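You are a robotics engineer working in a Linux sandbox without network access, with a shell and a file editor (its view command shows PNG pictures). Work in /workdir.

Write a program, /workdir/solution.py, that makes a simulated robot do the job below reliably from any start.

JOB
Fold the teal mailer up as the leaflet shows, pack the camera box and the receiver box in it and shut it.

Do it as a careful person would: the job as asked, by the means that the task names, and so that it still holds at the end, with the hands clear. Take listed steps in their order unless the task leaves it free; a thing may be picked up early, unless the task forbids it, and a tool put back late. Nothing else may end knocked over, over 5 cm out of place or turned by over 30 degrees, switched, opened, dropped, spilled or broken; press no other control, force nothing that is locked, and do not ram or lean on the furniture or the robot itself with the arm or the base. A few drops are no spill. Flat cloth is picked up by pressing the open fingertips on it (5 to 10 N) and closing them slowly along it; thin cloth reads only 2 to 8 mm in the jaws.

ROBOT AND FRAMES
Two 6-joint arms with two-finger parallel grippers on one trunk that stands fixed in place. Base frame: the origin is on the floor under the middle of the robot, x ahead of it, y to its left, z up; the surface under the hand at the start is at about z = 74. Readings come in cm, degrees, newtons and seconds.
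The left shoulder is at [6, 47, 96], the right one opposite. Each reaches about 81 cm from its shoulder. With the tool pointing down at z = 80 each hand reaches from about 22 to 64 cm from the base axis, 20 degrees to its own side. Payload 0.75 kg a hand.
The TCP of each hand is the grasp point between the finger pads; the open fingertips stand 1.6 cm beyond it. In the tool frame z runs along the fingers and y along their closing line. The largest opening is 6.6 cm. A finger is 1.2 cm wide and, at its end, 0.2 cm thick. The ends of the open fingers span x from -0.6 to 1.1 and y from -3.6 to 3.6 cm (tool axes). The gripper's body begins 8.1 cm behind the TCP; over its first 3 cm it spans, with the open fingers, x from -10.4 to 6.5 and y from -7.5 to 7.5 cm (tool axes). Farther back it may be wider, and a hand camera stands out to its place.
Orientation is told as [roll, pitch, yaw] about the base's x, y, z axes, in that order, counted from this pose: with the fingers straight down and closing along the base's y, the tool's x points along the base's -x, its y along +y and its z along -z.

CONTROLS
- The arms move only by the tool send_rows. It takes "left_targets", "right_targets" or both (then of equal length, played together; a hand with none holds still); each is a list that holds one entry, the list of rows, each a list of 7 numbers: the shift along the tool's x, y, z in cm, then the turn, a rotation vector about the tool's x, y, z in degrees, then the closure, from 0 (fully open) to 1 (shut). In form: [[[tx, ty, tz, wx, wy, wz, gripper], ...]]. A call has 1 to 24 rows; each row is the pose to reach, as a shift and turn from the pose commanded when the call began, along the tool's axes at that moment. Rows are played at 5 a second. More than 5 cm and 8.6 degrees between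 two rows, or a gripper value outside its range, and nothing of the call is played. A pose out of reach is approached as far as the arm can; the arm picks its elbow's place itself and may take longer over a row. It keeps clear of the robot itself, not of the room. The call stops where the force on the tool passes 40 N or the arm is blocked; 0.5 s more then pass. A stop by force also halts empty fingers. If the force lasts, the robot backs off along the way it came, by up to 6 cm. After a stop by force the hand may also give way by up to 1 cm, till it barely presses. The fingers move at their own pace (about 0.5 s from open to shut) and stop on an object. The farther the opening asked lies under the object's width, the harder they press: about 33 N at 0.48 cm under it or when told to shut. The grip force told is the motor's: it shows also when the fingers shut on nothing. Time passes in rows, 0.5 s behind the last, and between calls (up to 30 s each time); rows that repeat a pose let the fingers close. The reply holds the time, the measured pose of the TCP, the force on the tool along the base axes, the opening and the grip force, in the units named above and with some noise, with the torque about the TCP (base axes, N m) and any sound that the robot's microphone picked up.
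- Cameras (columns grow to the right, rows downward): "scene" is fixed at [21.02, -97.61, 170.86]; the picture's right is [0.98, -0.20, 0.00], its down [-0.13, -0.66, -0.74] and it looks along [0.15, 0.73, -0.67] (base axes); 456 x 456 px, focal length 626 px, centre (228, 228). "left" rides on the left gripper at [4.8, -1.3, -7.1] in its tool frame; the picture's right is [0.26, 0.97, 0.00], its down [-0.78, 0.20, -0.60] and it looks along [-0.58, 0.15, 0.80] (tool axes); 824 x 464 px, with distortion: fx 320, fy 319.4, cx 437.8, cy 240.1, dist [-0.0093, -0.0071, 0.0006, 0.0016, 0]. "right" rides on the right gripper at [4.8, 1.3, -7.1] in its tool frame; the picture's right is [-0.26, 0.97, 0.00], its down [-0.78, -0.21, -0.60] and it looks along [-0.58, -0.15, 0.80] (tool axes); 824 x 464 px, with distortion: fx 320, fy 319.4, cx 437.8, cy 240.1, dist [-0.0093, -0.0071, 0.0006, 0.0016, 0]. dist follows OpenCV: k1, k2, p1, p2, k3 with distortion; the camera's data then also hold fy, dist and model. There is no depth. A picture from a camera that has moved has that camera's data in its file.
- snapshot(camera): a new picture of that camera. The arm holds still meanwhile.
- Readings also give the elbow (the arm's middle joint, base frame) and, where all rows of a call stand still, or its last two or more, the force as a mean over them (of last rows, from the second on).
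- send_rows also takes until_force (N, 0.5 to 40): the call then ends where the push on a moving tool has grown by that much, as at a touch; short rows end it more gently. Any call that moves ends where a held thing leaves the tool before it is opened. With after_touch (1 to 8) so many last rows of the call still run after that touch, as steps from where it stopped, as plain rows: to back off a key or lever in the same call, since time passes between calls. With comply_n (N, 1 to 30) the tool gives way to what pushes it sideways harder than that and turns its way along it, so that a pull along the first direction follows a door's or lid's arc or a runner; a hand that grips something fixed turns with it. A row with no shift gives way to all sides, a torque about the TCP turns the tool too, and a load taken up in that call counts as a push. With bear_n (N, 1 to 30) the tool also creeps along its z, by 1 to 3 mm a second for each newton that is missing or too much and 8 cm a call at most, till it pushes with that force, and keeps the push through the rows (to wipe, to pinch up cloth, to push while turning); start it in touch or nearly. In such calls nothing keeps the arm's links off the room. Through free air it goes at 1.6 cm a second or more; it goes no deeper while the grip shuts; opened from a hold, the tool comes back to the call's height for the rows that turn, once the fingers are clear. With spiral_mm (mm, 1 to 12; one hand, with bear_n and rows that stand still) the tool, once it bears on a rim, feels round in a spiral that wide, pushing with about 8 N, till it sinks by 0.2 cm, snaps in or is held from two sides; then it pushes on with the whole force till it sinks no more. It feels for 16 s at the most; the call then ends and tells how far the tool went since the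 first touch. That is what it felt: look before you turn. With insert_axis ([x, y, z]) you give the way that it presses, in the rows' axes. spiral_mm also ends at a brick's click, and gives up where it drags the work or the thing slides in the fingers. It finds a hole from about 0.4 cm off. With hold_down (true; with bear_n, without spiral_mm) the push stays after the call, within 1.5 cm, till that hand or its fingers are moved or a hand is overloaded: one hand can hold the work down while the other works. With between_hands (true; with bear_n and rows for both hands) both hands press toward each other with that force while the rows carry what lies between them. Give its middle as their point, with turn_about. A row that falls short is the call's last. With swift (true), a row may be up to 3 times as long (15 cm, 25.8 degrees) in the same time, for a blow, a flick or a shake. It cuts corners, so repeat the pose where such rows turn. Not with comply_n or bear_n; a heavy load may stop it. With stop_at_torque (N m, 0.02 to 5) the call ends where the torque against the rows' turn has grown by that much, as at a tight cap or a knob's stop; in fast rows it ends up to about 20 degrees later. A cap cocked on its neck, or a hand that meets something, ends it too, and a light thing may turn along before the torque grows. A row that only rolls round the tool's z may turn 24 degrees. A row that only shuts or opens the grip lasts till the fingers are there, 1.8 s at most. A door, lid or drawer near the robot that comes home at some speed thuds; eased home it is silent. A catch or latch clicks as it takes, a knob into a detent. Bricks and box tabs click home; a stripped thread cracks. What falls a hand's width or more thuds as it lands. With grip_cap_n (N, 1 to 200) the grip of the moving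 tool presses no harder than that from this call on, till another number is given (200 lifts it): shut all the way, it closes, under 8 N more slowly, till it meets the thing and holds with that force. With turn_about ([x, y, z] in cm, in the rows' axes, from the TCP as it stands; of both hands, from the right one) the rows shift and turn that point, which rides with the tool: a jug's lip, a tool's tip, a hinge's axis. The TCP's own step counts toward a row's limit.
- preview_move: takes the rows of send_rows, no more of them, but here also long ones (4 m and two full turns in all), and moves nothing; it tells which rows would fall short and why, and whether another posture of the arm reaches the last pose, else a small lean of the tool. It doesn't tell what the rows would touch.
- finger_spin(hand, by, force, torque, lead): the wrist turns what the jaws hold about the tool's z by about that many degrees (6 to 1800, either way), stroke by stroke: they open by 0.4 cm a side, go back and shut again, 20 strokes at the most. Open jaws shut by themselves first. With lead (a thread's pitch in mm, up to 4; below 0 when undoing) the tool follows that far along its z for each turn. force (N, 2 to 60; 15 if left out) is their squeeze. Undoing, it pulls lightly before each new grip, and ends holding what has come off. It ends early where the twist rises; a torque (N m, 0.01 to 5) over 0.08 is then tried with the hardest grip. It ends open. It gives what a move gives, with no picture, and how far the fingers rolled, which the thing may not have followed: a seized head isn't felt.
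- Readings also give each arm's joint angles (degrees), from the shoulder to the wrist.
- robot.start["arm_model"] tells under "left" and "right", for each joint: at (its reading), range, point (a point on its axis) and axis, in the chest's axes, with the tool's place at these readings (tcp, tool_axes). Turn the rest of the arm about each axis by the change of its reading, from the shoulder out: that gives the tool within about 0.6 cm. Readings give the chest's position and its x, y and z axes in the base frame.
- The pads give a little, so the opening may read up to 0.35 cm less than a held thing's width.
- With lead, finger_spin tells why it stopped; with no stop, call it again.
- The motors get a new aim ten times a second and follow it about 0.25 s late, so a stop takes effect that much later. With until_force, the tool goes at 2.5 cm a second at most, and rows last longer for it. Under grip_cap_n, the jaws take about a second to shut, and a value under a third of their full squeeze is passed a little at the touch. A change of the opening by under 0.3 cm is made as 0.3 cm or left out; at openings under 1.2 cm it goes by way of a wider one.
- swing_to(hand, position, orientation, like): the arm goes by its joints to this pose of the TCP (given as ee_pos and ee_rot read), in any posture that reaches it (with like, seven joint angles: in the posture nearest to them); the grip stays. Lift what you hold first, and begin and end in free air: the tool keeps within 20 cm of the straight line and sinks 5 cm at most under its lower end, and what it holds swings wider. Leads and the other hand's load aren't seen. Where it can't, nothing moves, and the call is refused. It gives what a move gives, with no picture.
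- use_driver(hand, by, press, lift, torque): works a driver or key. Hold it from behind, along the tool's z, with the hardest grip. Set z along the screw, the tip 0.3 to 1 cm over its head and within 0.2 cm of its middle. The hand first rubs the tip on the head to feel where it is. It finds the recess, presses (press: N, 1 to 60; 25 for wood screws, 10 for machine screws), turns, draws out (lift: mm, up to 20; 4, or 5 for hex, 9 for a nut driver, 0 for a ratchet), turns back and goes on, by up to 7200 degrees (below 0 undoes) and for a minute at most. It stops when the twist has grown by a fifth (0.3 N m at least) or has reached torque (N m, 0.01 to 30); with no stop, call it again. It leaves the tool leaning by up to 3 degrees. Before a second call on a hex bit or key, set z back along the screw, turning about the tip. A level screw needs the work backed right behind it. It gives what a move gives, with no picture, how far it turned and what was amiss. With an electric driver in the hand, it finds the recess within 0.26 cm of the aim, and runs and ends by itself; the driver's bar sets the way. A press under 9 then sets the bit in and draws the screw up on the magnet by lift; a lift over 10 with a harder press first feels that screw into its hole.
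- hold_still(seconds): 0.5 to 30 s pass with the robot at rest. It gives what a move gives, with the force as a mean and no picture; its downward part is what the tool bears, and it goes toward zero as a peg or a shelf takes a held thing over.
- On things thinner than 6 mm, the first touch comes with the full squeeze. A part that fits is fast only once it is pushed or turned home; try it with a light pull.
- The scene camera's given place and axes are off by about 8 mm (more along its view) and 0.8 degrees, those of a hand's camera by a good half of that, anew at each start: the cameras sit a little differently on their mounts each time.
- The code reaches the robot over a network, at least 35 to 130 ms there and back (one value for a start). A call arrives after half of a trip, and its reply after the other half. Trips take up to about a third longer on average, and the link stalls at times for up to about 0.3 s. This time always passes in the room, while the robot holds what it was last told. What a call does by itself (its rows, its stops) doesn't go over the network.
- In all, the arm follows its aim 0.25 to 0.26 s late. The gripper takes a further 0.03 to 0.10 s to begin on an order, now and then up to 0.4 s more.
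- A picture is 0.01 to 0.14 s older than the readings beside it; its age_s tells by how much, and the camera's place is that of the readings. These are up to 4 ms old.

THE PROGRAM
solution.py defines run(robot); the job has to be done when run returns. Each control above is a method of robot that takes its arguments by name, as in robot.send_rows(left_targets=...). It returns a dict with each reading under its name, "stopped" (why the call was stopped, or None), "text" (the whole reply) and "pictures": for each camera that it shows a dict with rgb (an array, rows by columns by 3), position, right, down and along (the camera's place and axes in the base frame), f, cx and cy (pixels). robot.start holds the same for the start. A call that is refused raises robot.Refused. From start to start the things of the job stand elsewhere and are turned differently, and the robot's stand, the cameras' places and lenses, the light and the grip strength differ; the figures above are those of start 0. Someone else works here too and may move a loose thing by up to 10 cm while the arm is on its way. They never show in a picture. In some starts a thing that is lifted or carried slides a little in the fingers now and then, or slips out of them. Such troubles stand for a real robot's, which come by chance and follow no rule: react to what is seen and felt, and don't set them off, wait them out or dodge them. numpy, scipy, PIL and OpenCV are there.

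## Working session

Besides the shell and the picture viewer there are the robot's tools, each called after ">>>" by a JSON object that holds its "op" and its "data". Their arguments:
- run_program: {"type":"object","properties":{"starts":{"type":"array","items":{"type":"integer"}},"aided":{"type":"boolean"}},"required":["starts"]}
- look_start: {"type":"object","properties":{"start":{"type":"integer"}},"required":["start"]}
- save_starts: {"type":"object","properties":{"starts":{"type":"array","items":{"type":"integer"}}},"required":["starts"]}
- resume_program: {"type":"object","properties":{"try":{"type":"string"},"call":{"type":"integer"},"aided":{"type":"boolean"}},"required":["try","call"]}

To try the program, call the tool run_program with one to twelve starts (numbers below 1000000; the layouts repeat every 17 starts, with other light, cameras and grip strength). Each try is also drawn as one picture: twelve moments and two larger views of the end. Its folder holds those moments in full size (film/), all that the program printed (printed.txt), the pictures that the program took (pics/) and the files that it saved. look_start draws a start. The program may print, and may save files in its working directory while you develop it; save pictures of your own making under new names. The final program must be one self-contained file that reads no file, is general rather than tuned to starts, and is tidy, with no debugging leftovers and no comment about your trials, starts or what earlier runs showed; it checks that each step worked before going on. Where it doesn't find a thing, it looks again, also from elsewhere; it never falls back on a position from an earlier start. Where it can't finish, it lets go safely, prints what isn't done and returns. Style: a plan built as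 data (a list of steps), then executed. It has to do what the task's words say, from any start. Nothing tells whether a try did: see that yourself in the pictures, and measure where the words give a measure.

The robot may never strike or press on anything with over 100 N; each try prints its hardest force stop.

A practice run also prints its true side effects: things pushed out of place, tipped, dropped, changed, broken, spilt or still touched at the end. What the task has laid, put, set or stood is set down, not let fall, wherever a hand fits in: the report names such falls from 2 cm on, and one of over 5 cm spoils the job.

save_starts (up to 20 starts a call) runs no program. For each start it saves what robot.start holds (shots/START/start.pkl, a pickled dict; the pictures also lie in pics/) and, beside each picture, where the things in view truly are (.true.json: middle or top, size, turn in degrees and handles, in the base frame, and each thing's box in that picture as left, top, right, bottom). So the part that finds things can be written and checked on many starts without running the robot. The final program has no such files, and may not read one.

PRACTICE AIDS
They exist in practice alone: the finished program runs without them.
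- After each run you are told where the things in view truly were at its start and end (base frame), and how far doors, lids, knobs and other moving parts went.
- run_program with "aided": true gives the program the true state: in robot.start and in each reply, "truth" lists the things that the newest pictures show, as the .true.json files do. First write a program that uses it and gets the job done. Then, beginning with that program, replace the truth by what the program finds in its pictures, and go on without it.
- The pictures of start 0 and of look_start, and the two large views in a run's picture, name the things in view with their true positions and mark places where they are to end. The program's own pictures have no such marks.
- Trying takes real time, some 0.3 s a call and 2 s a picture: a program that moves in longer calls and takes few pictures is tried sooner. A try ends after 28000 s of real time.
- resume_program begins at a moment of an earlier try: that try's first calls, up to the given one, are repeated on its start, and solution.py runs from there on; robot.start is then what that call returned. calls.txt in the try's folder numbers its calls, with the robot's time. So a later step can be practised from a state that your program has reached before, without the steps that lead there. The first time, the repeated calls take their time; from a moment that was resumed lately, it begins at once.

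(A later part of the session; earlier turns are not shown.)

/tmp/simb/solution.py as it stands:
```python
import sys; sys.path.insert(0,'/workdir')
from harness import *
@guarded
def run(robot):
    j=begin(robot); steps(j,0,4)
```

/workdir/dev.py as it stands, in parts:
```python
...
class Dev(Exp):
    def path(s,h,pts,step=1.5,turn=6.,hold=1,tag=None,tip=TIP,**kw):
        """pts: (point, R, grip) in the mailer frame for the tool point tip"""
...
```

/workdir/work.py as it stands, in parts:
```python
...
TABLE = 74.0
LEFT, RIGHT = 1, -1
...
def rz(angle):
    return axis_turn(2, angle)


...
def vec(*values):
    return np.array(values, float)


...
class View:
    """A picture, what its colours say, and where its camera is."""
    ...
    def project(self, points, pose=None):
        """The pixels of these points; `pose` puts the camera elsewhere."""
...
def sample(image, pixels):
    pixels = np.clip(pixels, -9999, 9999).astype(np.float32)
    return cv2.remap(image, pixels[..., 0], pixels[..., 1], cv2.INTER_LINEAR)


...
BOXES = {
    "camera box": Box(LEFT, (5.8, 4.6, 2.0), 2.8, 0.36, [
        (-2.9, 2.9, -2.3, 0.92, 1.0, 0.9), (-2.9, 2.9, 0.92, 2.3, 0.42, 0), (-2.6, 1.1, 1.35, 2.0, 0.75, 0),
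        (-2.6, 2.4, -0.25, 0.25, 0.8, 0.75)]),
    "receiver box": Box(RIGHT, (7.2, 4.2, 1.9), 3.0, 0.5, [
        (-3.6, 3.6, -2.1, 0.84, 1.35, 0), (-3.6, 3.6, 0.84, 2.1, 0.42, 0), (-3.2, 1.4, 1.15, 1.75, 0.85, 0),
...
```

```bash
cd /workdir && cat solution.py && cat dev_solution.py && cat bx.sh && cat ed.py && cat src/h_plan.py
```

```text
import sys; sys.path.insert(0,'/workdir')
from harness import *
@guarded
def run(robot):
    j=begin(robot); steps(j,0,2)
import sys; sys.path.insert(0,'/workdir')
from harness import *
@guarded
def run(robot):
    j=begin(robot); steps(j)
#!/bin/bash
for d in /workdir/runs/$1_*; do echo "== ${d##*/}"; grep -E " box \[|grip . tip.*w[34]|RETRY|EXC|NOTE" $d/out.txt | sed 's/\[ */[/g; s/  */ /g; s/(the readings.*//; s/^ moved [0-9]* \(...\)[a-z]* box/ mv \1/; s/grip \(.\) tip.*e\[/grip \1 e[/' | cut -c1-130 | tr '\n' '|'; echo; done
def sub(f,a,b,n=1):
    f='/workdir/src/'+[x for x in __import__('os').listdir('/workdir/src') if x.startswith(f)][0]
    s=open(f).read(); assert a in s,(f,a); open(f,'w').write(s.replace(a,b) if n==0 else s.replace(a,b,n))


# ----------------------------------------------------------------------------------- the plan

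ATTEMPTS = 3


class Job(Closer):
    """The steps of the plan; each ends by making sure that it has worked."""

    def lies_at(self, place):
        return np.abs((self.mailer.place - place) / (1.5, 1.5, 6)).max() < 1

    def lay(self, place):
        for _ in range(3):
            if not self.lies_at(place):
                self.slide(place)
                self.inspect()
        if not self.lies_at(place):
            raise Trouble("the mailer did not slide to its place")

    def raise_wall(self, wall):
        if self.mailer.folds[wall] < 60:
            self.fold_wall(LEFT, wall)
        ears = {(wall + " ear", side): range(-40, 40, 5) for side in self.arms}
        self.inspect({wall: range(0, 110, 5), **ears})
        if self.mailer.folds[wall] < 60:
            raise Trouble("the %s wall did not stay up" % wall)
        self.mailer.folds[wall] = {"back": 82, "front": 90}[wall]

    def fold_ears(self, side):
        self.mailer.folds.update(front=88, back=82)
        self.hold(-side, *ON_FLAP, 12, OPEN)
        self.square_ear(side, "front", 143)
        self.rest(side)
        self.push_ear(side)
        self.square_ear(side, "back")
        self.rest(side)
        self.rise(-side, by=(0, 0, 10))
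        self.rest(-side)
        self.inspect()

    def close_side(self, side):
        flat = self.mailer.folds["outer", side] < 20
        if not self.is_locked(side):
            if not self.lies_at((37.5, 0, 0)):
                self.place_tray((37.5, 0, 0))
            self.hold(-side, *ON_FLOOR)
            if flat:
                self.roll_wall(side)
                self.reach_over(side)
                self.rise(side, by=(0, 9, 3))
                self.back_up(side)
            else:
                self.back_up(side)
                self.go(side, behind_wall(9.4, 4.4, down=6), step=0.4, dwell=1)
                self.reach_over(side)
            self.lock_wall(side)
        if not self.is_locked(side):
            raise Trouble("the side wall's tabs did not click")
        self.mailer.folds.update({(name, side): 90 for name in SIDE_WALL + EARS}, front=90, back=90)
        self.inspect()

    def place_tray(self, place):
        self.shift_tray(place)
        self.inspect()
        if not self.lies_at(place):
            raise Trouble("the tray did not come to its place")

    def fold_wings(self):
        self.enter_wings()
        self.inspect()
        self.confirm("the wings did not stay in the tray")

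    def shut_lid(self):
        if self.mailer.folds["lid"] < 30:
            self.fold_wings()
        if self.mailer.folds["lid"] < 82:
            self.hold_ridge(LEFT)
            self.crease_tuck(RIGHT)
            self.rise(RIGHT, by=(-2, 8, 6))
            self.body.sweep({self.arms[RIGHT]: LOOK}, OPEN)
            self.mailer.folds.update(lid=44, tuck=56)
            self.look(RIGHT)
            self.enter_tuck(RIGHT)
        self.mailer.folds.update(lid=90, tuck=90)
        self.inspect()
        self.confirm("the lid did not stay shut")

    def carry_out(self, step):
        """Try a step until it has worked; after a failed attempt, let go and look again."""
        for attempt in range(ATTEMPTS):
            try:
                if attempt and self.mailer:
                    self.mailer.folds.update({name: min(self.mailer.folds[name], most)
                                              for name, most in step.loose.items()})
                    self.inspect({name: range(0, 91, 15) for name in step.loose})
                step.action(self, *step.arguments)
                return True
            except (Trouble, ValueError, self.robot.Refused) as trouble:
                print("Trouble at '%s': %s." % (step.what, trouble))
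                self.let_go()
        return False


# A step: what it does, the method that does it, and the panels that a failed attempt leaves loose,
# each with the angle that it most likely springs back to.
Step = namedtuple("Step", "what action arguments loose", defaults=((), {}))
LOOSE_EARS = {side: {(ear, side): 88 for ear in EARS} for side in (LEFT, RIGHT)}
LOOSE_WALL = {side: {("outer", side): 50, ("top", side): 45, ("inner", side): 45} for side in (LEFT, RIGHT)}
LOOSE_LID = {"lid": 43, "tuck": 60, ("wing", LEFT): 88, ("wing", RIGHT): 88}
PLAN = [
    Step("find the flat mailer", Job.survey),
    Step("set the camera box aside", Job.park, ["camera box"]),
    Step("set the receiver box aside", Job.park, ["receiver box"]),
    Step("look at the mailer", Job.inspect),
    Step("lay the mailer square", Job.lay, [(30, 0, 0)]),
    Step("fold the back wall up", Job.raise_wall, ["back"], {"back": 82}),
    Step("slide the mailer out", Job.lay, [(41, 0, 0)]),
    Step("fold the front wall up", Job.raise_wall, ["front"], {"front": 90}),
    Step("slide the mailer back", Job.lay, [(37.5, 0, 0)]),
    Step("fold the left ears in", Job.fold_ears, [LEFT], LOOSE_EARS[LEFT]),
    Step("fold the right ears in", Job.fold_ears, [RIGHT], LOOSE_EARS[RIGHT]),
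    Step("roll the left wall over its ears", Job.close_side, [LEFT], LOOSE_WALL[LEFT]),
    Step("roll the right wall over its ears", Job.close_side, [RIGHT], LOOSE_WALL[RIGHT]),
    Step("set the tray square", Job.place_tray, [(40, 0, 0)]),
    Step("pack the camera box", Job.pack, ["camera box"]),
    Step("pack the receiver box", Job.pack, ["receiver box"]),
    Step("look at the tray", Job.inspect),
    Step("fold the lid's wings in", Job.fold_wings, [], LOOSE_LID),
    Step("fold the tuck flap in and shut the lid", Job.shut_lid, [], LOOSE_LID),
]


def run(robot):
    job = Job(robot)
    for index, step in enumerate(PLAN):
        if not job.carry_out(step):
            print("Not done: %s." % "; ".join(left.what for left in PLAN[index:]))
            return
    print("The mailer is folded, packed and shut.")
```

```bash
cd /workdir && ls runs | tail -8; ./bx.sh 123 | cut -c1-900; ls runs/123_start300 runs/123_start300/pics | head -60
```

```text
121_start308
122_start308
123_start300
123_start301
123_start304
123_start306
123_start308
123_start311
== 123_start300
47 box [32.8 32.8 64. ] 0.55 |53 box [32.9 33. 64. ] 0.81 |58 box [33. 33.2 64. ] 0.60 |60 grip l e[-0. -0. -0.] F[-3 3 4] w4.52/21 | mv cam [33.7, 33.2, 76.9] -117.0 0| mv cam [36.7, 43.1, 77.1] 179.0 0| mv cam [36.8, 43.1, 75.0] 179.0 0|67 box [35.8 43. 0. ] 0.81 |71 box [31.1 -27.2 32. ] 0.83 |76 box [31. -27.3 32. ] 0.75 |82 box [31.1 -27.2 32. ] 0.38 |86 box [31. -27.3 32. ] 0.82 |93 box [31. -27.3 32. ] 0.77 |98 box [31.1 -27.2 32. ] 0.46 |102 box [31.1 -27.2 32. ] 0.83 |108 box [31. -27.3 32. ] 0.77 |114 box [31.1 -27.2 32. ] 0.38 |118 box [31.1 -27.2 32. ] 0.83 |123 box [31. -27.3 32. ] 0.78 |129 box [31.1 -27.2 32. ] 0.46 |133 box [31.1 -27.2 32. ] 0.81 |138 box [31. -27.3 32. ] 0.75 |143 box [31.3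 -27.1 32. ] 0.28 |147 box [31.1 -27.2 32. ] 0.83 |RETRY Trouble at 'set the receiver box aside': a box does not stay where it was seen.|160 box [31.1 -27.2 32. ] 0.83 |167 box [31. -2
== 123_start301
47 box [15.8 35.9 92. ] 0.19 |50 box [38.6 19.8 120. ] 0.62 |55 box [38.6 19.8 120. ] 0.85 |60 box [38.6 19.8 120. ] 0.71 |62 grip l e[0. 0. -0.] F[-2 2 5] w4.47/32 | mv cam [39.3, 20.0, 76.7] 120.0 1| mv cam [36.9, 43.1, 76.9] 180.0 0| mv cam [36.8, 43.2, 75.0] -180.0 0|69 box [35.8 43.2 0. ] 0.84 |73 box [31. -33.2 0. ] 0.73 |78 box [31. -33. 0.] 0.72 |82 box [38.4 -33.5 92. ] 0.15 |86 box [31. -33. 0.] 0.75 |92 box [31. -33. 0.] 0.71 |95 box [38.4 -33.5 92. ] 0.15 |99 box [31. -33. 0.] 0.78 |104 box [31. -33. 0.] 0.66 |107 box [38.4 -33.5 92. ] 0.15 |111 box [31. -33. 0.] 0.76 |117 box [31. -33. 0.] 0.68 |120 box [31.6 -33. 0. ] 0.17 |124 box [31. -33. 0.] 0.75 |129 box [31. -33. 0.] 0.75 |132 box [38.4 -33.5 92. ] 0.16 |136 box [31. -33. 0.] 0.78 |RETRY Trouble at 'set the receiver box aside': a box does not stay where it was seen.|149 box [31. -33. 0.] 0.75 |154 box [31. -33. 0.] 0.
== 123_start304
47 box [37.6 39.5 28. ] 0.66 |51 box [20.5 -26.3 92. ] 0.51 |54 box [30.5 -22.3 144. ] 0.84 |60 box [30.5 -22.3 144. ] 0.80 |64 box [30.6 -22.4 144. ] 0.55 |66 grip r e[0.2 -0.1 -0. ] F[-1 1 1] w4.03/29 | mv rec [30.0, -22.3, 76.9] -36.0 0| mv rec [34.9, -43.2, 77.0] 0.0 0| mv rec [34.9, -43.3, 75.0] 0.0 0|73 box [35.4 -43.2 0. ] 0.77 |
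== 123_start306
47 box [30.7 27.2 136. ] 0.62 |52 box [30.8 27.1 140. ] 0.77 | mv cam [37.9, 25.0, 75.0] -40.0 0|58 box [38.4 24.9 140. ] 0.60 |64 box [38.4 24.9 140. ] 0.83 |68 box [38.4 24.9 140. ] 0.79 |70 grip l e[-0.2 0.1 0. ] F[4 -1 7] w4.51/19 | mv cam [38.1, 25.1, 76.7] -40.0 1| mv cam [36.0, 43.0, 77.0] 1.0 0| mv cam [35.9, 43.0, 75.0] 1.0 0|77 box [36. 43.2 0. ] 0.78 |81 box [35.6 -34.6 0. ] 0.80 |87 box [35.6 -34.6 0. ] 0.67 |92 box [35.6 -34.6 0. ] 0.60 |94 grip r e[0.1 -0.1 0. ] F[1 -2 3] w4.07/15 | mv rec [35.9, -34.8, 77.0] 179.0 0| mv rec [36.1, -43.1, 77.0] 179.0 0| mv rec [36.0, -43.2, 74.9] 180.0 0|101 box [35.8 -43.2 0. ] 0.67 |
== 123_start308
47 box [30.1 28.5 28. ] 0.57 |52 box [30.2 28.4 32. ] 0.75 |58 box [30.2 28.4 32. ] 0.73 |60 grip l e[-0.1 0. 0. ] F[0 -1 2] w4.50/32 | mv cam [29.8, 28.7, 77.0] 30.0 0| mv cam [35.4, 43.1, 77.0] -1.0 0| mv cam [35.4, 43.2, 75.0] -1.0 0|67 box [36. 43. 0.] 0.79 |71 box [27.1 -28.5 92. ] 0.79 |78 box [27.1 -28.3 92. ] 0.78 |83 box [27.2 -29.3 92. ] 0.31 |87 box [27.1 -28.5 92. ] 0.80 |93 box [27.1 -28.3 92. ] 0.76 |98 box [27.2 -29.3 92. ] 0.32 |102 box [27.1 -28.5 92. ] 0.76 |109 box [27.1 -28.3 92. ] 0.78 |115 box [27.2 -29.3 92. ] 0.29 |119 box [27.1 -28.5 92. ] 0.79 |126 box [27.1 -28.3 92. ] 0.77 |132 box [27.2 -29.3 92. ] 0.29 |136 box [27.1 -28.5 92. ] 0.80 |143 box [27.1 -28.3 92. ] 0.77 |149 box [27.2 -29.3 92. ] 0.29 |153 box [27.1 -28.5 92. ] 0.79 |RETRY Trouble at 'set the receiver box aside': a box does not stay where it was seen.|166 box [27.1 -28.5 92. ] 0.79 |173 box [27.1
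== 123_start311
47 box [30.4 31.5 164. ] 0.64 |54 box [30.6 31.5 168. ] 0.80 |58 box [30.6 31.5 168. ] 0.76 |60 grip l e[0. 0.1 -0. ] F[0 0 6] w4.49/29 | mv cam [30.0, 32.0, 76.9] -12.0 0| mv cam [35.3, 43.4, 77.0] 0.0 0| mv cam [35.5, 43.4, 75.0] 0.0 0|67 box [36. 43.2 0. ] 0.79 |71 box [31.4 -41.2 28. ] 0.78 |
runs/123_start300:
calls.txt
film
film.png
log.pkl
look_157.pkl
look_246.pkl
mark_s0.pkl
mark_s1.pkl
out.txt
pics
printed.txt
solution.py

runs/123_start300/pics:
000_left.json
000_left.png
000_right.json
000_right.png
000_scene.json
000_scene.png
004_scene.json
004_scene.png
008_left.json
008_left.png
012_left.json
012_left.png
016_left.json
016_left.png
020_left.json
020_left.png
023_left.json
023_left.png
027_left.json
027_left.png
032_right.json
032_right.png
036_right.json
036_right.png
040_right.json
040_right.png
044_right.json
044_right.png
047_right.json
047_right.png
051_right.json
051_right.png
053_scene.json
053_scene.png
054_scene.json
054_scene.png
057_left.json
057_left.png
064_left.json
064_left.png
070_left.json
070_left.png
082_left.json
082_left.png
087_right.json
```

```bash
cd /workdir && ls runs/123_start300/pics | grep png | tr '\n' ' ' | cut -c1-900; echo; ls runs/123_start301/pics | grep png | tr '\n' ' ' | cut -c1-700; echo; ls runs/123_start308/pics | grep png | tr '\n' ' ' | cut -c1-700; cat mont.py
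```

```text
000_left.png 000_right.png 000_scene.png 004_scene.png 008_left.png 012_left.png 016_left.png 020_left.png 023_left.png 027_left.png 032_right.png 036_right.png 040_right.png 044_right.png 047_right.png 051_right.png 053_scene.png 054_scene.png 057_left.png 064_left.png 070_left.png 082_left.png 087_right.png 093_right.png 099_right.png 104_right.png 112_right.png 118_right.png 122_right.png 129_right.png 136_right.png 140_right.png 146_right.png 152_right.png 157_right.png 162_right.png 168_right.png 172_right.png 183_left.png 184_right.png 187_right.png 195_right.png 201_right.png 205_right.png 210_right.png 214_right.png 218_right.png 225_right.png 231_right.png 236_right.png 241_right.png 247_right.png 252_right.png 258_right.png 264_right.png 269_right.png 279_left.png 280_right.png 283_right.png 288_right.png 293_right.png 298_right.png 303_right.png 309_right.png 314_right.png 319

000_left.png 000_right.png 000_scene.png 004_scene.png 008_left.png 012_left.png 016_left.png 020_left.png 023_left.png 027_left.png 032_right.png 036_right.png 040_right.png 044_right.png 047_right.png 051_right.png 053_scene.png 054_scene.png 057_left.png 061_left.png 067_left.png 073_left.png 084_left.png 089_right.png 095_right.png 099_right.png 104_right.png 111_right.png 114_right.png 119_right.png 125_right.png 128_right.png 133_right.png 139_right.png 143_right.png 147_right.png 153_right.png 156_right.png 161_right.png 171_left.png 172_right.png 175_right.png 181_right.png 184_right.png 188_right.png 194_right.png 197_right.png 201_right.png 208_right.png 211_right.png 215_right.png

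000_left.png 000_right.png 000_scene.png 004_scene.png 008_left.png 012_left.png 016_left.png 020_left.png 023_left.png 027_left.png 032_right.png 036_right.png 040_right.png 044_right.png 047_right.png 051_right.png 053_scene.png 054_scene.png 057_left.png 063_left.png 070_left.png 082_left.png 086_right.png 095_right.png 101_right.png 106_right.png 113_right.png 118_right.png 123_right.png 131_right.png 138_right.png 142_right.png 150_right.png 157_right.png 161_right.png 169_right.png 175_right.png 180_right.png 190_left.png 191_right.png 194_right.png 202_right.png 208_right.png 213_right.png 220_right.png 226_right.png 230_right.png 237_right.png 242_right.png 246_right.png 251_right.pn
#!/usr/bin/env python3
"""mont.py out cols scale files... (file:x0,y0,x1,y1 crops)"""
import sys
from PIL import Image, ImageDraw
out,cols,sc=sys.argv[1],int(sys.argv[2]),float(sys.argv[3])
ims=[]
for f in sys.argv[4:]:
    crop=None
    if ':' in f: f,c=f.split(':'); crop=tuple(map(int,c.split(',')))
    im=Image.open(f).convert('RGB')
    if crop: im=im.crop(crop)
    im=im.resize((int(im.width*sc),int(im.height*sc)),Image.LANCZOS)
    ImageDraw.Draw(im).text((3,3),f.split('/')[-1][:-4],fill=(255,0,0))
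    ims.append(im)
w=max(i.width for i in ims); h=max(i.height for i in ims)
M=Image.new('RGB',(w*cols,h*((len(ims)+cols-1)//cols)))
for k,i in enumerate(ims): M.paste(i,(w*(k%cols),h*(k//cols)))
M.save('/workdir/pics/'+out+'.png')
```

```bash
cd /workdir && python3 mont.py low 2 0.6 runs/123_start300/pics/093_right.png runs/123_start300/pics/099_right.png runs/123_start301/pics/095_right.png runs/123_start301/pics/099_right.png runs/123_start308/pics/095_right.png runs/123_start308/pics/101_right.png
```

```text
(no output)
```

View /workdir/pics/low.png

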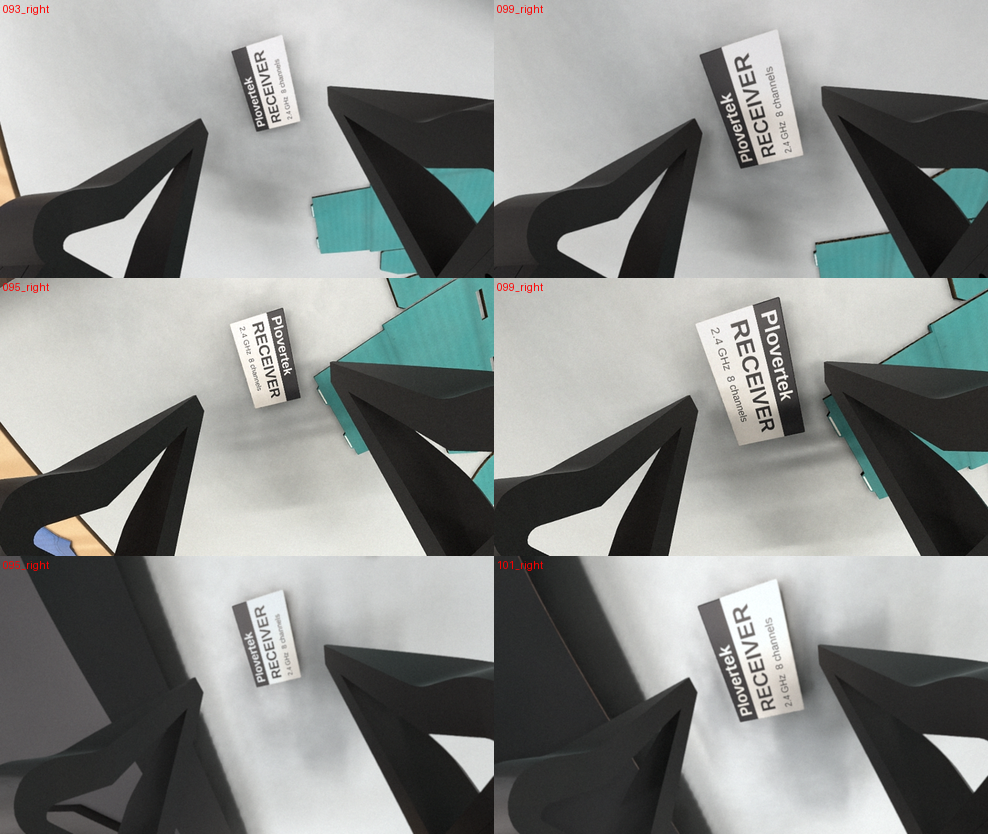

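```bash
cd /workdir && cat src/c_vision.py | sed -n 1,140p; grep -n "def hand_view" -A14 src/*.py
```

```text
# ------------------------------------------------------------------------------------ vision

class View:
    """A picture, what its colours say, and where its camera is."""

    def __init__(self, picture, arm=None, gains=1):
        self.lens = (picture["f"], picture.get("fy", picture["f"]), picture["cx"] - 0.5, picture["cy"] - 0.5)
        self.distortion = np.array(picture.get("dist", np.zeros(5)), float)
        self.origin = np.array(picture["position"], float)
        self.axes = np.array([picture["right"], picture["down"], picture["along"]], float).T
        if arm:
            axes = self.axes @ arm.mount[1].T
            self.joints = arm.invert(self.origin - axes @ arm.mount[0], axes)
            self.origin, self.axes = arm.camera_pose(self.joints)
        self.rgb = cv2.GaussianBlur(np.float32(np.asarray(picture["rgb"]) * gains), (0, 0), 0.7)
        red, green, blue = cv2.split(self.rgb)
        self.light = self.rgb.mean(2)
        self.tint = green - red
        self.yellow = (green - blue).clip(0) / (self.light + 20)
        teal = (self.tint > np.maximum(0.3 * self.light, 14)) & (blue - red > 0.5 * self.tint) & (blue < 1.35 * green)
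        plain = (self.tint < 0.15 * self.light) & (self.light > 85)
        self.evidence = teal.astype(np.float32) - plain

    def project(self, points, pose=None):
        """The pixels of these points; `pose` puts the camera elsewhere."""
        origin, axes = pose or (self.origin, self.axes)
        local = (np.asarray(points, float) - origin) @ axes
        depth = np.maximum(local[..., 2], 1e-3)
        x, y = local[..., 0] / depth, local[..., 1] / depth
        k1, k2, p1, p2, k3 = self.distortion
        r = np.minimum(x * x + y * y, 4)
        gain = 1 + k1 * r + k2 * r ** 2 + k3 * r ** 3
        x, y = (x * gain + 2 * p1 * x * y + p2 * (r + 2 * x * x), y * gain + p1 * (r + 2 * y * y) + 2 * p2 * x * y)
        fx, fy, cx, cy = self.lens
        return np.stack([fx * x + cx, fy * y + cy], -1)

    def rays(self, pixels, pose=None):
        """The directions in the base frame along which these pixels look."""
        fx, fy, cx, cy = self.lens
        matrix = np.array([[fx, 0, cx], [0, fy, cy], [0, 0, 1]])
        flat = cv2.undistortPoints(np.array(pixels, float).reshape(-1, 1, 2), matrix, self.distortion)[:, 0]
        return np.c_[flat, np.ones(len(flat))] @ (pose[1] if pose else self.axes).T

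    def moved(self, error):
        """The camera's pose after a shift and a turn in its own axes."""
        return self.origin + self.axes @ error[:3], self.axes @ turn(error[3:])


def sample(image, pixels):
    pixels = np.clip(pixels, -9999, 9999).astype(np.float32)
    return cv2.remap(image, pixels[..., 0], pixels[..., 1], cv2.INTER_LINEAR)


def white_balance(picture):
    """The gains that make the table grey, and fairly light, in this picture's camera."""
    colours = np.asarray(picture["rgb"], float)[::3, ::3].reshape(-1, 3)
    table = colours[colours[:, 0] > 0.65 * np.percentile(colours[:, 0], 90)]
    white = np.median(table[table.sum(1) <= np.percentile(table.sum(1), 70)], 0)
    return max(white.mean(), 130) / white


def stack_frames(mailer):
    """The panels' turns and shifts as two arrays."""
    frames = mailer.frames()
    return np.array([frames[name][0] for name in PANELS]), np.array([frames[name][1] for name in PANELS])


def place_points(mailer, owners, points):
    """Points of the flat blank, each on its panel, in the base frame."""
    axes, origins = stack_frames(mailer)
    return np.einsum("nij,nj->ni", axes[owners], points) + origins[owners]


def covered(mailer, origin, rays):
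    """Which rays from `origin` meet the mailer."""
    turns, origins = stack_frames(mailer)
    starts = np.einsum("pi,pij->pj", origin - origins, turns) - CARD / 2 * EZ
    ways = rays @ turns
    depth = -starts[:, None, 2] / (ways[..., 2] + 1e-9)
    cells = np.clip(10 * (starts[:, None, :2] + depth[..., None] * ways[..., :2]) + 300.5, 0, 600).astype(int)
    return ((PANEL_MAP[cells[..., 0], cells[..., 1]] == np.arange(1, len(turns) + 1)[:, None]) & (depth > 0)).any(0)


# Edge samples of the mailer matched in a picture: their panels, their points in the flat blank,
# the pixels where they were found and the edges' normals there.
Matches = namedtuple("Matches", "owners points pixels normals")


def match_outline(view, mailer, reach, pose=None):
    """Look for the step from teal to table within `reach` pixels of each edge of the silhouette."""
    origin, axes = pose or (view.origin, view.axes)
    turns, origins = stack_frames(mailer)
    inside_seen = ((origin - origins) * turns[:, :, 2]).sum(1) > CARD / 2
    flat = EDGE_POINT + np.outer(inside_seen[EDGE_OWNER] * CARD, EZ)
    points, outward, along = (place_points(mailer, EDGE_OWNER, flat + 0.05 * step)
                              for step in (0, EDGE_NORMAL, np.cross(EDGE_NORMAL, EZ)))
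    pixels = view.project(points, pose)
    normals = (view.project(along, pose) - pixels)[:, ::-1] * vec(-1, 1)
    normals /= np.linalg.norm(normals, axis=1)[:, None] + 1e-9
    normals *= np.sign(((view.project(outward, pose) - pixels) * normals).sum(1))[:, None]
    steps = np.arange(-reach - 5, reach + 5.1, 0.5)
    lines = pixels[:, None] + normals[:, None] * steps[None, :, None]
    tint, evidence = sample(view.tint, lines), sample(view.evidence, lines)
    drop = tint[:, 8:-12] - tint[:, 12:-8]
    score = np.where((evidence[:, 4:-16] > 0.5) & (evidence[:, 20:] < -0.5), drop, 0)
    rows = np.arange(len(points))
    best = np.argmax(score * np.exp(-0.5 * (steps[10:-10] / reach) ** 2), 1).clip(1, drop.shape[1] - 2)
    a, b, c = drop[rows, best - 1], drop[rows, best], drop[rows, best + 1]
    found = steps[10:-10][best] + 0.5 * np.clip(0.5 * (a - c) / np.minimum(a - 2 * b + c, -1e-3), -1, 1)
    depth = (points - origin) @ axes[:, 2]
    good = (score[rows, best] > 6) & (depth > 2)
    for gap in (0.3, 0.6):
        probes = pixels + normals * (gap * view.lens[0] / np.maximum(depth, 2))[:, None]
        good &= ~covered(mailer, origin, view.rays(np.clip(probes, -200, 1200), pose))
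    return Matches(EDGE_OWNER[good], flat[good], (pixels + normals * found[:, None])[good], normals[good])


def misfit(view, matches, points, pose=None):
    """How many pixels each matched edge lies from where `points` would show."""
    return ((view.project(points, pose) - matches.pixels) * matches.normals).sum(1)


def find_blank(view, centre=(36, 0, 0), shift=24, yaw=90, cell=0.5):
    """The best place of the flat blank near `centre`, and the share of its area that confirms it."""
    half = 32
    span = np.arange(-shift - half, shift + half + cell / 2, cell)
    x, y = np.meshgrid(centre[0] + span, centre[1] + span, indexing="ij")
    grid = np.stack([x, y, np.full_like(x, TABLE + CARD)], -1)
    ground = sample(view.evidence, view.project(grid)) * ((grid - view.origin) @ view.axes[:, 2] > 2)
    size, best = int(2 * half / cell) + 1, (-np.inf, None)
    for angle in centre[2] + np.arange(-yaw, yaw + 1, 2):
        shape = np.zeros((size, size), np.uint8)
        for panel in PANELS.values():
            corners = (np.array(panel.outline) @ rz(angle)[:2, :2].T + half)[:, ::-1] / cell
            cv2.fillPoly(shape, [np.round(corners * 16).astype(np.int32)], 1, shift=4)
        rim = cv2.dilate(shape, np.ones((9, 9), np.uint8)) - shape
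        scores = cv2.matchTemplate(ground.astype(np.float32), shape.astype(np.float32) - rim, cv2.TM_CCORR)
        i, j = np.unravel_index(scores.argmax(), scores.shape)
src/d_job.py:67:    def hand_view(self, side):
src/d_job.py-68-        arm = self.arms[side]
src/d_job.py-69-        return View(self.robot.snapshot(camera=arm.name)["pictures"][arm.name], arm, self.gains[arm.name])
src/d_job.py-70-
src/d_job.py-71-    def scene_view(self):
src/d_job.py-72-        view = View(self.robot.snapshot(camera="scene")["pictures"]["scene"], gains=self.gains["scene"])
src/d_job.py-73-        view.origin, view.axes = view.moved(self.scene_error)
src/d_job.py-74-        return view
src/d_job.py-75-
src/d_job.py-76-    def let_go(self):
src/d_job.py-77-        """Set down or release whatever the hands hold, and draw them back into free air."""
src/d_job.py-78-        for arm in self.arms.values():
src/d_job.py-79-            if arm.width > 3 and arm.grip > 12:
src/d_job.py-80-                with suppress(Trouble):
src/d_job.py-81-                    held = arm.aimed()
```

```bash
cd /workdir && cat harness.py; cat runs/123_start301/pics/099_right.json | head -50
```

```text
import pickle,sys,os,time,warnings,traceback
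warnings.simplefilter('ignore')
import work
from work import *
np.set_printoptions(precision=2,suppress=True,linewidth=200)
Top=[c for c in vars(work).values() if isinstance(c,type) and issubclass(c,Worker)][-1]
JOINT_RANGE = np.array([[-175, 175], [-104, 70], [2, 178], [-175, 175], [-105, 126], [-175, 175]])
def out(*a):
    with open('out.txt','a') as f: print(*a,file=f)
SH={'left outer wall':'Lo','left wall top':'Lt','left inner wall':'Li','right outer wall':'Ro','right wall top':'Rt','right inner wall':'Ri','left front ear':'LFe','right front ear':'RFe','left back ear':'LBe','right back ear':'RBe','front wall':'F','back wall':'B','lid':'Lid','tuck flap':'T','left lid wing':'Lw','right lid wing':'Rw'}
KEY={'F':'front','B':'back','Lid':'lid','T':'tuck'}
for p,s in (('L',1),('R',-1)): KEY.update({p+k:(n,s) for k,n in dict(o='outer',t='top',i='inner',Fe='front ear',Be='back ear',w='wing').items()})
SHORT={v:k for k,v in KEY.items()}
KNOWN={'stops so far','stopped','text','clock','chest position','chest axes','truth','pictures'}|{h+'_'+k for h in ('left','right') for k in ('ee_pos','ee_rot','force','mean force','torque','gripper_width','finger_force','joint angles','elbow')}
class Proxy:
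    def __init__(s,r): s.r=r; s.start=r.start; s.Refused=r.Refused; s.n=0; s.A={}; s.m=None; s.things={}; s.fresh=set(); s.see(r.start); s.job=None
    def see(s,r):
        s.clock=r.get('clock',getattr(s,'clock',0)); s.fresh=set()
        for t in r.get('truth',[]):
            if t['name']=='teal mailer': s.m=t
            elif 'now' in t: s.A[SH[t['name'][12:]]]=t['now']; s.fresh.add(SH[t['name'][12:]])
            else:
                o=s.things.get(t['name']); s.things[t['name']]=t
                if o and 'centre' in t and np.linalg.norm(np.subtract(t['centre'],o['centre']))>1 and 'box' in t['name']: out('   moved',s.n,t['name'],t['centre'],t.get('yaw'),t.get('tilt'))
        if s.m:
            M=Mailer((*s.m['centre'][:2],s.m['yaw']+90)); T={SH[t['name'][12:]]:t for t in r.get('truth',[]) if 'now' in t}
            for w,e,C in (('B',1,('Lid','LBe','RBe')),('F',-1,('LFe','RFe'))):
                E=[]
                for c in C:
                    if w in s.fresh or c not in T or (E and 'Lid' in T and w=='B'): continue
                    p=M.from_base(T[c]['centre']); a=T[c]['now']
                    own=np.degrees(np.arctan2(5.5*sin(a),6.3+5.5*cos(a)) if c=='Lid' else np.arctan2(2.47*sin(a),3.06))
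                    E.append(np.degrees(np.arctan2(p[2]-.15,e*p[0]-5.65))-own)
                if E and abs(np.mean(E)-s.A.get(w,0))>2.5 and s.m['tilt']<1: s.A[w]=round(float(np.mean(E)),1)
    def __getattr__(s,k):
        def f(**kw):
            r=getattr(s.r,k)(**kw); s.n+=1; s.see(r)
            if k!="preview_move":
              for kk,v in r.items():
                if kk not in KNOWN and 'allow a turn' not in kk and v: out('   NOTE',s.n,kk,':',str(v)[:100])
            if r.get('stopped'): out('   STOP',s.n,r['stopped'])
            if k=='send_rows' and s.job:
                with open('log.pkl','ab') as f: pickle.dump(dict(n=s.n,clock=s.clock,A=dict(s.A),m=s.m,arms={a.name:(a.aim,a.slack,a.trim,a.push,np.delete(r[a.name+'_joint angles'],2),r[a.name+'_force'],a.name+'_targets' in kw) for a in s.job.arms.values()}),f)
            return r
        return f
class Dev(Top):
    last={}
    def note(s,tag,side=None,tip=None):
        p=s.robot; t=''
        if side:
            a=s.arms[side]; r=s.body.reply; M=vec(1,side,1); tip=TIP if tip is None else tip
            t='%s tip%s e%s F%s w%.2f/%.0f'%(a.name[0],np.round(s.tip_at(side,tip),1),np.round(M*(s.mailer.axes.T@(a.at()-a.aimed().point)),1),np.round(M*(s.mailer.axes.T@r[a.name+'_force'])).astype(int),r[a.name+'_gripper_width'],r[a.name+'_finger_force'])
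        now={k:round(v) for k,v in p.A.items()}
        if p.m: now['M']=(*p.m['centre'],p.m['yaw']+90,p.m['tilt'])
        out(p.n,tag,t,' '.join('%s=%s'%(k,str(v).replace(' ','')) for k,v in now.items() if v!=s.last.get(k,0))); s.last=now
    def truth(s):
        """aided: take the mailer's state from the truth"""
        p=s.robot
        if p.m is None: return
        new=vec(*p.m['centre'][:2],p.m['yaw']+90)
        if not hasattr(s,'dtruth'): s.dtruth=s.mailer.place-new
        if np.abs((new+s.dtruth-s.mailer.place)/[1,1,5]).max()>.12: s.mailer.place=new+s.dtruth
        for k,v in p.A.items(): s.mailer.folds[KEY[k]]=v
    def look(s,*sides,**k):
        before=Mailer(s.mailer.place,s.mailer.folds); t=time.process_time(); n=super().look(*sides,**k); p=s.robot
        pickle.dump(dict(mailer=before,k=k,A=dict(p.A),m=p.m,views=[(v.rgb.astype(np.uint8),v.lens,v.distortion,v.origin,v.axes) for v in s.views]),open('look_%d.pkl'%p.n,'wb'))
        tr='' if not p.m else np.round(s.mailer.place-vec(*p.m['centre'][:2],p.m['yaw']+90),1)
        out(p.n,'look',np.round(s.mailer.place,1),'d',tr,'n',n,'s',np.round([stray_share(v,s.mailer) for v in s.views],2),' '.join('%s=%.0f/%.0f'%(SHORT[k],v,p.A.get(SHORT[k],-99)) for k,v in s.mailer.folds.items() if v),'%.1fs'%(time.process_time()-t))
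        return n
    def mark(s,name):
        s.views=None
        p=s.robot; s.robot=s.body.robot=None
        pickle.dump((s.__dict__,p.n,p.A,p.m,p.things),open('mark_%s.pkl'%name,'wb')); s.robot=s.body.robot=p
        out('MARK',name,'call',p.n,'t=%.0f'%p.clock,' '.join('%s=%.0f'%(k,p.A[k]) for k in SH.values() if abs(p.A.get(k,0))>=1.5))
def begin(robot,mark=None):
    p=Proxy(robot)
    if mark and (robot.start.get('clock',0)>1 or type(robot).__name__=='Fake'):
        run,name=mark.split(':'); j=Dev.__new__(Dev)
        j.__dict__,p.n,p.A,p.m,p.things=pickle.load(open('/workdir/runs/%s/mark_%s.pkl'%(run,name),'rb'))
        j.__dict__.setdefault('gains',dict(left=1,right=1,scene=1)); j.__dict__.setdefault('clicks_before',{}); j.__dict__['carried']=set(j.__dict__.get('carried',())); j.body.__dict__.setdefault('clicks',0); j.robot=j.body.robot=p; j.resumed=True; j.body.take(j.body.reply)
    else: j=Dev(p); j.resumed=False
    p.job=j
    if type(robot).__name__=='Fake': robot.attach(j)
    return j
def guarded(f):
    def run(robot):
        try: f(robot)
        except Exception as e:
            if type(robot).__name__=='Fake': raise
            out('EXC',repr(e)[:300],[(x.name,x.lineno) for x in traceback.extract_tb(e.__traceback__)][1:])
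    return run
def readlog(f):
    L=[]
    with open(f,'rb') as h:
        while True:
            try: L.append(pickle.load(h))
            except EOFError: return L
def steps(j,first=0,last=99):
    work.print=lambda *a: out('RETRY',*a)
    for i,st in list(enumerate(PLAN))[first:last+1]:
        out('##',i,st.what)
        if not j.carry_out(st): out('EXC gave up'); return
        j.mark('s%d'%i)
{"position": [28.7, -31.87, 86.07], "right": [0.2129, 0.9755, -0.0546], "down": [0.8746, -0.1654, 0.456], "along": [0.4358, -0.1448, -0.8883], "f": 320.0, "cx": 437.8, "cy": 240.1, "fy": 319.4, "dist": [-0.0093, -0.0071, 0.0006, 0.0016, 0], "model": "radial", "age_s": 0.092}
```

```bash
cd /workdir && cat > t44.py <<'E'
import sys,json,pickle,glob
from harness import *
from PIL import Image
def load(run,name,j):
    p=json.load(open(f'runs/{run}/pics/{name}.json')); p['rgb']=np.array(Image.open(f'runs/{run}/pics/{name}.png').convert('RGB'))
    side=LEFT if 'left' in name else RIGHT
    return View(p,j['arms'][side],j['gains'][j['arms'][side].name])
def fb(view, box, centre, radius, cell=0.2, floor=0, rim=.5, wide=1.0, dz=0):
    def details(image):
        return cv2.GaussianBlur(image, (0, 0), 0.15 / cell) - cv2.GaussianBlur(image, (0, 0), wide / cell)
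    def square(half):
        span = np.arange(-int(half / cell), int(half / cell) + 1) * cell
        return np.stack(np.meshgrid(span, span, [0], indexing="ij"), -1)[:, :, 0]
    x, y, _ = np.moveaxis(square(8), -1, 0)
    pattern = np.zeros((*x.shape, 2), np.float32)
    for x0, x1, y0, y1, brightness, yellowness in box.print:
        pattern[(x0 < x) & (x < x1) & (y0 < y) & (y < y1)] = np.log(brightness), yellowness
    pattern = details(pattern)[np.abs(x[:, 0]) < box.size[0] / 2 + rim][:, np.abs(y[0]) < box.size[1] / 2 + rim]
    marks = np.dstack([np.log(np.maximum(view.light,floor) + 5), view.yellow])
    grid, best = square(radius + 6), (-np.inf, None)
    for yaw in range(0, 180, 4):
        points = grid @ rz(yaw).T + vec(*centre[:2], TABLE + box.size[2]+dz)
        seen = details(sample(marks, view.project(points)))
        for turned in (pattern, pattern[::-1, ::-1]):
            scores = 1 - cv2.matchTemplate(seen, turned, cv2.TM_SQDIFF) / (pattern ** 2).sum()
            places = points[len(pattern) // 2:, pattern.shape[1] // 2:][:len(scores), :scores.shape[1]]
            scores[np.linalg.norm(places[..., :2] - centre[:2], axis=2) > radius] = -1
            if scores.max() > best[0]:
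                best = scores.max(), vec(*places[np.unravel_index(scores.argmax(), scores.shape)][:2], yaw)
    return best[1], best[0]
if __name__=='__main__':
  for run,names,c in (('123_start300',['093_right','099_right','122_right'],(31,-27.3,32)),('123_start301',['095_right','099_right','114_right'],(31,-33,0)),('123_start308',['095_right','101_right','118_right'],(27.1,-28.3,92))):
    j=pickle.load(open(f'runs/{run}/mark_s1.pkl','rb'))[0]
    for n in names:
        v=load(run,n,j); b=BOXES['receiver box']
        print(run,n,'cam z %.1f'%(v.origin[2]-TABLE),end=' | ')
        for kw in ({},dict(floor=55),dict(dz=.3),dict(dz=-.3),dict(rim=.2),dict(wide=.6),dict(wide=.6,floor=55,rim=.3)):
            p,s=fb(v,b,vec(*c),11,**kw); print('%.2f%s'%(s,'' if np.hypot(*(p-c)[:2])<.6 else '!'),end=' ')
        print()
E
python3 t44.py
```

```text
123_start300 093_right cam z 18.7 | 0.78 0.78 0.73 0.78 0.80 0.73 0.72 
123_start300 099_right cam z 12.7 | 0.40 0.46 0.28 0.52 0.61 0.55 0.63 
123_start300 122_right cam z 31.6 | 0.82 0.82 0.77 0.83 0.85 0.78 0.78 
123_start301 095_right cam z 18.2 | 0.72 0.74 0.69 0.72 0.75 0.66 0.66 
123_start301 099_right cam z 12.1 | 0.15! 0.30! 0.14! 0.25! 0.32! 0.22 0.43 
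123_start301 114_right cam z 12.2 | 0.15! 0.29! 0.13! 0.25! 0.33! 0.24 0.43 
123_start308 095_right cam z 18.6 | 0.79 0.79 0.75 0.75 0.82 0.75 0.76 
123_start308 101_right cam z 12.5 | 0.27! 0.30! 0.20! 0.33 0.64 0.49 0.67 
123_start308 118_right cam z 12.5 | 0.27! 0.29! 0.18! 0.37 0.64 0.49 0.66 
```

```bash
cd /workdir && for f in t40 t41 t42 t43; do echo "## $f"; head -c 900 $f.py; echo; done; ls -d runs/*/mark_s2.pkl | sed 's/runs.//; s/.mark.*//' | tr '\n' ' '; sed -n 1,12p runs/123_start301/calls.txt; grep -n "snapshot" runs/123_start301/calls.txt | sed -n 14,22p; nproc
```

```text
## t40
from tl import *
import glob
for r in sorted(glob.glob('runs/110_*'))[:6]:
    f=sorted(glob.glob(r+'/look_*.pkl'),key=lambda s:int(s.split('_')[-1][:-4]))[0]
    d=loadlook(f)
    print(r[-8:],np.round(d['mailer'].place,1),[(np.round(p,1),round(float(s),2)) for p,s in (find_blank(v) for v in d['views'])])

## t41
from harness import *
import glob,re,sys
for L in readlog('runs/114_start1000/log.pkl'):
    if 143<=L['n']<=158: print(L['n'],[(k[0],v[5],v[6]) for k,v in L['arms'].items()])
for r in sorted(glob.glob('runs/110_*')):
    lines=open(r+'/out.txt').read().split('\n'); tag={}; 
    for l in lines:
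        m=re.match(r'(\d+) ([a-z]+)',l)
        if m: tag[int(m.group(1))]=m.group(2)
    marks=[int(x) for x in re.findall(r'MARK s\d+ call (\d+)','\n'.join(lines))]
    best={}
    for L in readlog(r+'/log.pkl'):
        for k,v in L['arms'].items():
            f=np.linalg.norm(v[5]); st=int(np.searchsorted(marks,L['n']))
            t=next((tag[n] for n in range(L['n'],L['n']+12) if n in tag),'')
            if f>best.get(st,(0,))[0]: best[st]=(f,k[0],t)
    print(r[-8:],' '.join('s%d:%.0f%s-%s'%(s,*b) for s,b in best.items() if b[0]>27))

## t42
from tl import *
import glob,re
for r in sorted(glob.glob('runs/110_*')):
    txt=open(r+'/out.txt').read(); M={int(a):int(b) for a,b in re.findall(r'MARK s(\d+) call (\d+)',txt)}
    res=[]
    for st,side,fake in ((9,1,0),(10,-1,0),(8,1,1),(9,-1,1)):
        d=loadlook(r+'/look_%d.pkl'%M[st]); m=d['mailer']
        if fake: m.folds.update({(e,side):88 for e in EARS})
        m2=m
        for _ in range(3): m2,n=track(d['views'],m2,{(e,side):range(-15,91,15) for e in EARS})
        res.append(' '.join('%.0f/%.0f'%(m2.folds[e,side],d['A'].get(SHORT[e,side],0)) for e in EARS)+' n%d'%n+' dp%.1f'%np.abs((m2.place-track(d['views'],loadlook(r+'/look_%d.pkl'%M[st])['mailer'])[0].place)/[1,1,5]).max())
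    print(r[-3:],' | '.join(res))

## t43
from tl import *
import glob,re,copy
for r in sorted(glob.glob('runs/110_*'))+sorted(glob.glob('runs/111_*'))+sorted(glob.glob('runs/112_*')):
    try: txt=open(r+'/out.txt').read()
    except Exception: continue
    M={int(a):int(b) for a,b in re.findall(r'MARK s(\d+) call (\d+)',txt)}
    res=[]
    for st,side,fake in ((9,1,()),(10,-1,()),(8,1,EARS),(9,-1,EARS)):
        if st not in M: continue
        try: d=loadlook(r+'/look_%d.pkl'%M[st])
        except Exception as e: continue
        m=d['mailer']
        m.folds.update({(e,side):88 for e in fake})
        m2,n=track(d['views'],m)
        res.append('%s %s'%('FAKE' if fake else 'true',' '.join('%.3f'%stray_share(v,m2) for v in d['views'])))
    print(r[5:],' | '.join(res))

095_start0 095_start12 095_start4 100_start1 100_start10 100_start13 100_start14 100_start15 100_start16 100_start2 100_start3 100_start5 100_start7 100_start8 100_start9 101_start0 101_start1 101_start10 101_start11 101_start12 101_start13 101_start14 101_start15 101_start2 101_start4 101_start6 101_start9 103_start17 103_start18 103_start19 103_start20 103_start21 103_start23 103_start25 103_start26 103_start27 103_start29 103_start31 110_start207 110_start213 110_start215 110_start225 110_start234 110_start235 110_start236 110_start237 110_start245 110_start248 110_start257 110_start28 114_start1000 115_start1000 115_start236 115_start237 115_start257 120_start300 120_start301 120_start302 120_start303 120_start305 120_start306 120_start307 120_start309 120_start310 120_start311 123_start304 123_start306 123_start311 1 0.8 s swing_to
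2 1.6 s swing_to
3 4.6 s send_rows
4 4.7 s snapshot
5 9.0 s send_rows
6 10.1 s hold_still
7 10.2 s snapshot
8 15.0 s send_rows
9 16.1 s hold_still
10 16.2 s snapshot
11 21.5 s send_rows
12 22.6 s hold_still
43:43 74.4 s snapshot
44:44 75.3 s snapshot
47:47 78.1 s snapshot
50:50 82.6 s snapshot
55:55 88.5 s snapshot
60:60 93.1 s snapshot
69:69 107.8 s snapshot
73:73 113.3 s snapshot
78:78 119.2 s snapshot
2
```

```bash
cd /workdir && cat > t45.py <<'E'
from t44 import *
import re,os
from multiprocessing import Pool
VAR={'old':{}, 'A':dict(wide=.6,floor=55,rim=.3), 'B':dict(floor=55,rim=.2), 'C':dict(wide=.7,floor=55,rim=.1),'N':dict(floor=55,rim=.3,norm=1)}
def fb2(view, box, centre, radius, true, cell=0.2, floor=0, rim=.5, wide=1.0, norm=0):
    def details(image):
        return cv2.GaussianBlur(image, (0, 0), 0.15 / cell) - cv2.GaussianBlur(image, (0, 0), wide / cell)
    def square(half):
        span = np.arange(-int(half / cell), int(half / cell) + 1) * cell
        return np.stack(np.meshgrid(span, span, [0], indexing="ij"), -1)[:, :, 0]
    x, y, _ = np.moveaxis(square(8), -1, 0)
    pattern = np.zeros((*x.shape, 2), np.float32)
    for x0, x1, y0, y1, brightness, yellowness in box.print:
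        pattern[(x0 < x) & (x < x1) & (y0 < y) & (y < y1)] = np.log(brightness), yellowness
    pattern = details(pattern)[np.abs(x[:, 0]) < box.size[0] / 2 + rim][:, np.abs(y[0]) < box.size[1] / 2 + rim]
    marks = np.dstack([np.log(np.maximum(view.light,floor) + 5), view.yellow])
    grid, T,F = square(radius + 6), -1,-1
    for yaw in range(0, 180, 4):
        points = grid @ rz(yaw).T + vec(*centre[:2], TABLE + box.size[2])
        seen = details(sample(marks, view.project(points)))
        for turned in (pattern, pattern[::-1, ::-1]):
            scores = 1 - cv2.matchTemplate(seen, turned, cv2.TM_SQDIFF) / (pattern ** 2).sum() if not norm else cv2.matchTemplate(seen, turned, cv2.TM_CCORR_NORMED)
            places = points[len(pattern) // 2:, pattern.shape[1] // 2:][:len(scores), :scores.shape[1]]
            scores[np.linalg.norm(places[..., :2] - centre[:2], axis=2) > radius] = -1
            d=np.linalg.norm(places[..., :2] - true[:2], axis=2)
            if (d<1.3).any(): T=max(T,scores[d<1.3].max())
            F=max(F,scores[d>4].max())
    return T,F
def items(run):
    if not os.path.exists(f'runs/{run}/mark_s0.pkl'): return []
    snaps=[int(l.split()[0]) for l in open(f'runs/{run}/calls.txt') if 'snapshot' in l]
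    pics=sorted((os.path.basename(p)[:-4] for p in glob.glob(f'runs/{run}/pics/*.png') if not os.path.basename(p).startswith('000')),key=lambda s:int(s.split('_')[0]))
    if len(pics)!=len(snaps): print('skip',run,len(pics),len(snaps)); return []
    P=dict(zip(snaps,pics)); R=[]
    L=[(int(a),np.array(b.split(),float),float(c)) for a,b,c in re.findall(r'^(\d+) box \[([^\]]*)\] (-?[\d.]+)',open(f'runs/{run}/out.txt').read(),re.M)][:16]
    for i,(n,p,s) in enumerate(L):
        side='left' in P[n]
        if s<.55:
            near=[(abs(k-i),q) for k,(m,q,t) in enumerate(L) if t>=.55 and ('left' in P[m])==side]
            if not near: continue
            p=min(near,key=lambda t:t[0])[1]
        R.append((run,P[n],p))
    return R
def one(it):
    run,name,true=it
    j=pickle.load(open(f'runs/{run}/mark_s0.pkl','rb'))[0]
    v=load(run,name,j); bn='camera box' if 'left' in name else 'receiver box'; b=BOXES[bn]; h=v.origin[2]-TABLE
    c,r=(vec(35,30*b.side,0),26) if h>26 else (true,11)
    return run,name,bn,h,{k:fb2(v,b,c,r,true,**kw) for k,kw in VAR.items()}
if __name__=='__main__':
    runs=[os.path.basename(r) for p in ('110','120','123') for r in sorted(glob.glob(f'runs/{p}_*'))]
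    I=[i for r in runs for i in items(r)]; print(len(I),flush=True)
    cv2.setNumThreads(1)
    with Pool(2) as p: R=p.map(one,I)
    pickle.dump(R,open('t45.pkl','wb'))
E
timeout 560 python3 t45.py
cat > t46.py <<'E'
import pickle,numpy as np
R=pickle.load(open('t45.pkl','rb'))
for bn in ('camera box','receiver box'):
  for lo,hi in ((26,99),(15,26),(0,15)):
    S=[r for r in R if r[2]==bn and lo<r[3]<=hi]
    print(bn,lo,len(S),end=' ')
    for k in S[0][4]:
        T=np.sort([r[4][k][0] for r in S]); F=np.sort([r[4][k][1] for r in S])
        print('| %s T %.2f %.2f %.2f F %.2f %.2f'%(k,T[0],np.percentile(T,10),np.median(T),np.percentile(F,90),F[-1]),end=' ')
    print()
E
python3 t46.py
```

```text
Traceback (most recent call last):
  File "/workdir/t45.py", line 52, in <module>
    I=[i for r in runs for i in items(r)]; print(len(I),flush=True)
                                ~~~~~^^^
  File "/workdir/t45.py", line 39, in items
    near=[(abs(k-i),q) for k,(m,q,t) in enumerate(L) if t>=.55 and ('left' in P[m])==side]
                                                                              ~^^^
KeyError: 485
Traceback (most recent call last):
  File "/workdir/t46.py", line 2, in <module>
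    R=pickle.load(open('t45.pkl','rb'))
                  ~~~~^^^^^^^^^^^^^^^^
FileNotFoundError: [Errno 2] No such file or directory: 't45.pkl'
```

```bash
cd /workdir && sed -i "s/    for i,(n,p,s) in enumerate(L):/    L=[l for l in L if l[0] in P and l[0]<160]\n    for i,(n,p,s) in enumerate(L):/" t45.py && timeout 570 python3 t45.py; python3 t46.py
```

```text
187
camera box 26 35 | old T -0.04 0.54 0.60 F 0.19 0.20 | A T 0.08 0.53 0.62 F 0.23 0.24 | B T 0.13 0.66 0.72 F 0.23 0.24 | C T 0.16 0.71 0.75 F 0.27 0.27 | N T 0.50 0.81 0.85 F 0.50 0.51 
camera box 15 36 | old T 0.72 0.78 0.81 F 0.14 0.17 | A T 0.68 0.72 0.79 F 0.21 0.22 | B T 0.78 0.80 0.84 F 0.23 0.25 | C T 0.78 0.79 0.85 F 0.25 0.26 | N T 0.89 0.90 0.92 F 0.49 0.50 
camera box 0 6 | old T 0.60 0.61 0.77 F 0.10 0.10 | A T 0.69 0.73 0.76 F 0.21 0.22 | B T 0.69 0.73 0.79 F 0.24 0.25 | C T 0.79 0.79 0.82 F 0.25 0.25 | N T 0.83 0.85 0.89 F 0.49 0.50 
receiver box 26 49 | old T -0.43 0.40 0.77 F 0.46 0.51 | A T -0.06 0.57 0.76 F 0.40 0.45 | B T -0.15 0.61 0.82 F 0.55 0.60 | C T -0.02 0.63 0.80 F 0.53 0.53 | N T 0.42 0.79 0.90 F 0.75 1.00 
receiver box 15 48 | old T 0.61 0.67 0.75 F 0.33 0.36 | A T 0.53 0.59 0.70 F 0.32 0.35 | B T 0.66 0.71 0.79 F 0.47 0.52 | C T 0.62 0.67 0.77 F 0.40 0.43 | N T 0.81 0.85 0.89 F 0.68 0.70 
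receiver box 0 13 | old T 0.09 0.10 0.27 F 0.21 0.27 | A T 0.43 0.43 0.64 F 0.32 0.33 | B T 0.43 0.43 0.64 F 0.42 0.43 | C T 0.54 0.54 0.71 F 0.39 0.40 | N T 0.68 0.68 0.77 F 0.66 0.66 
```

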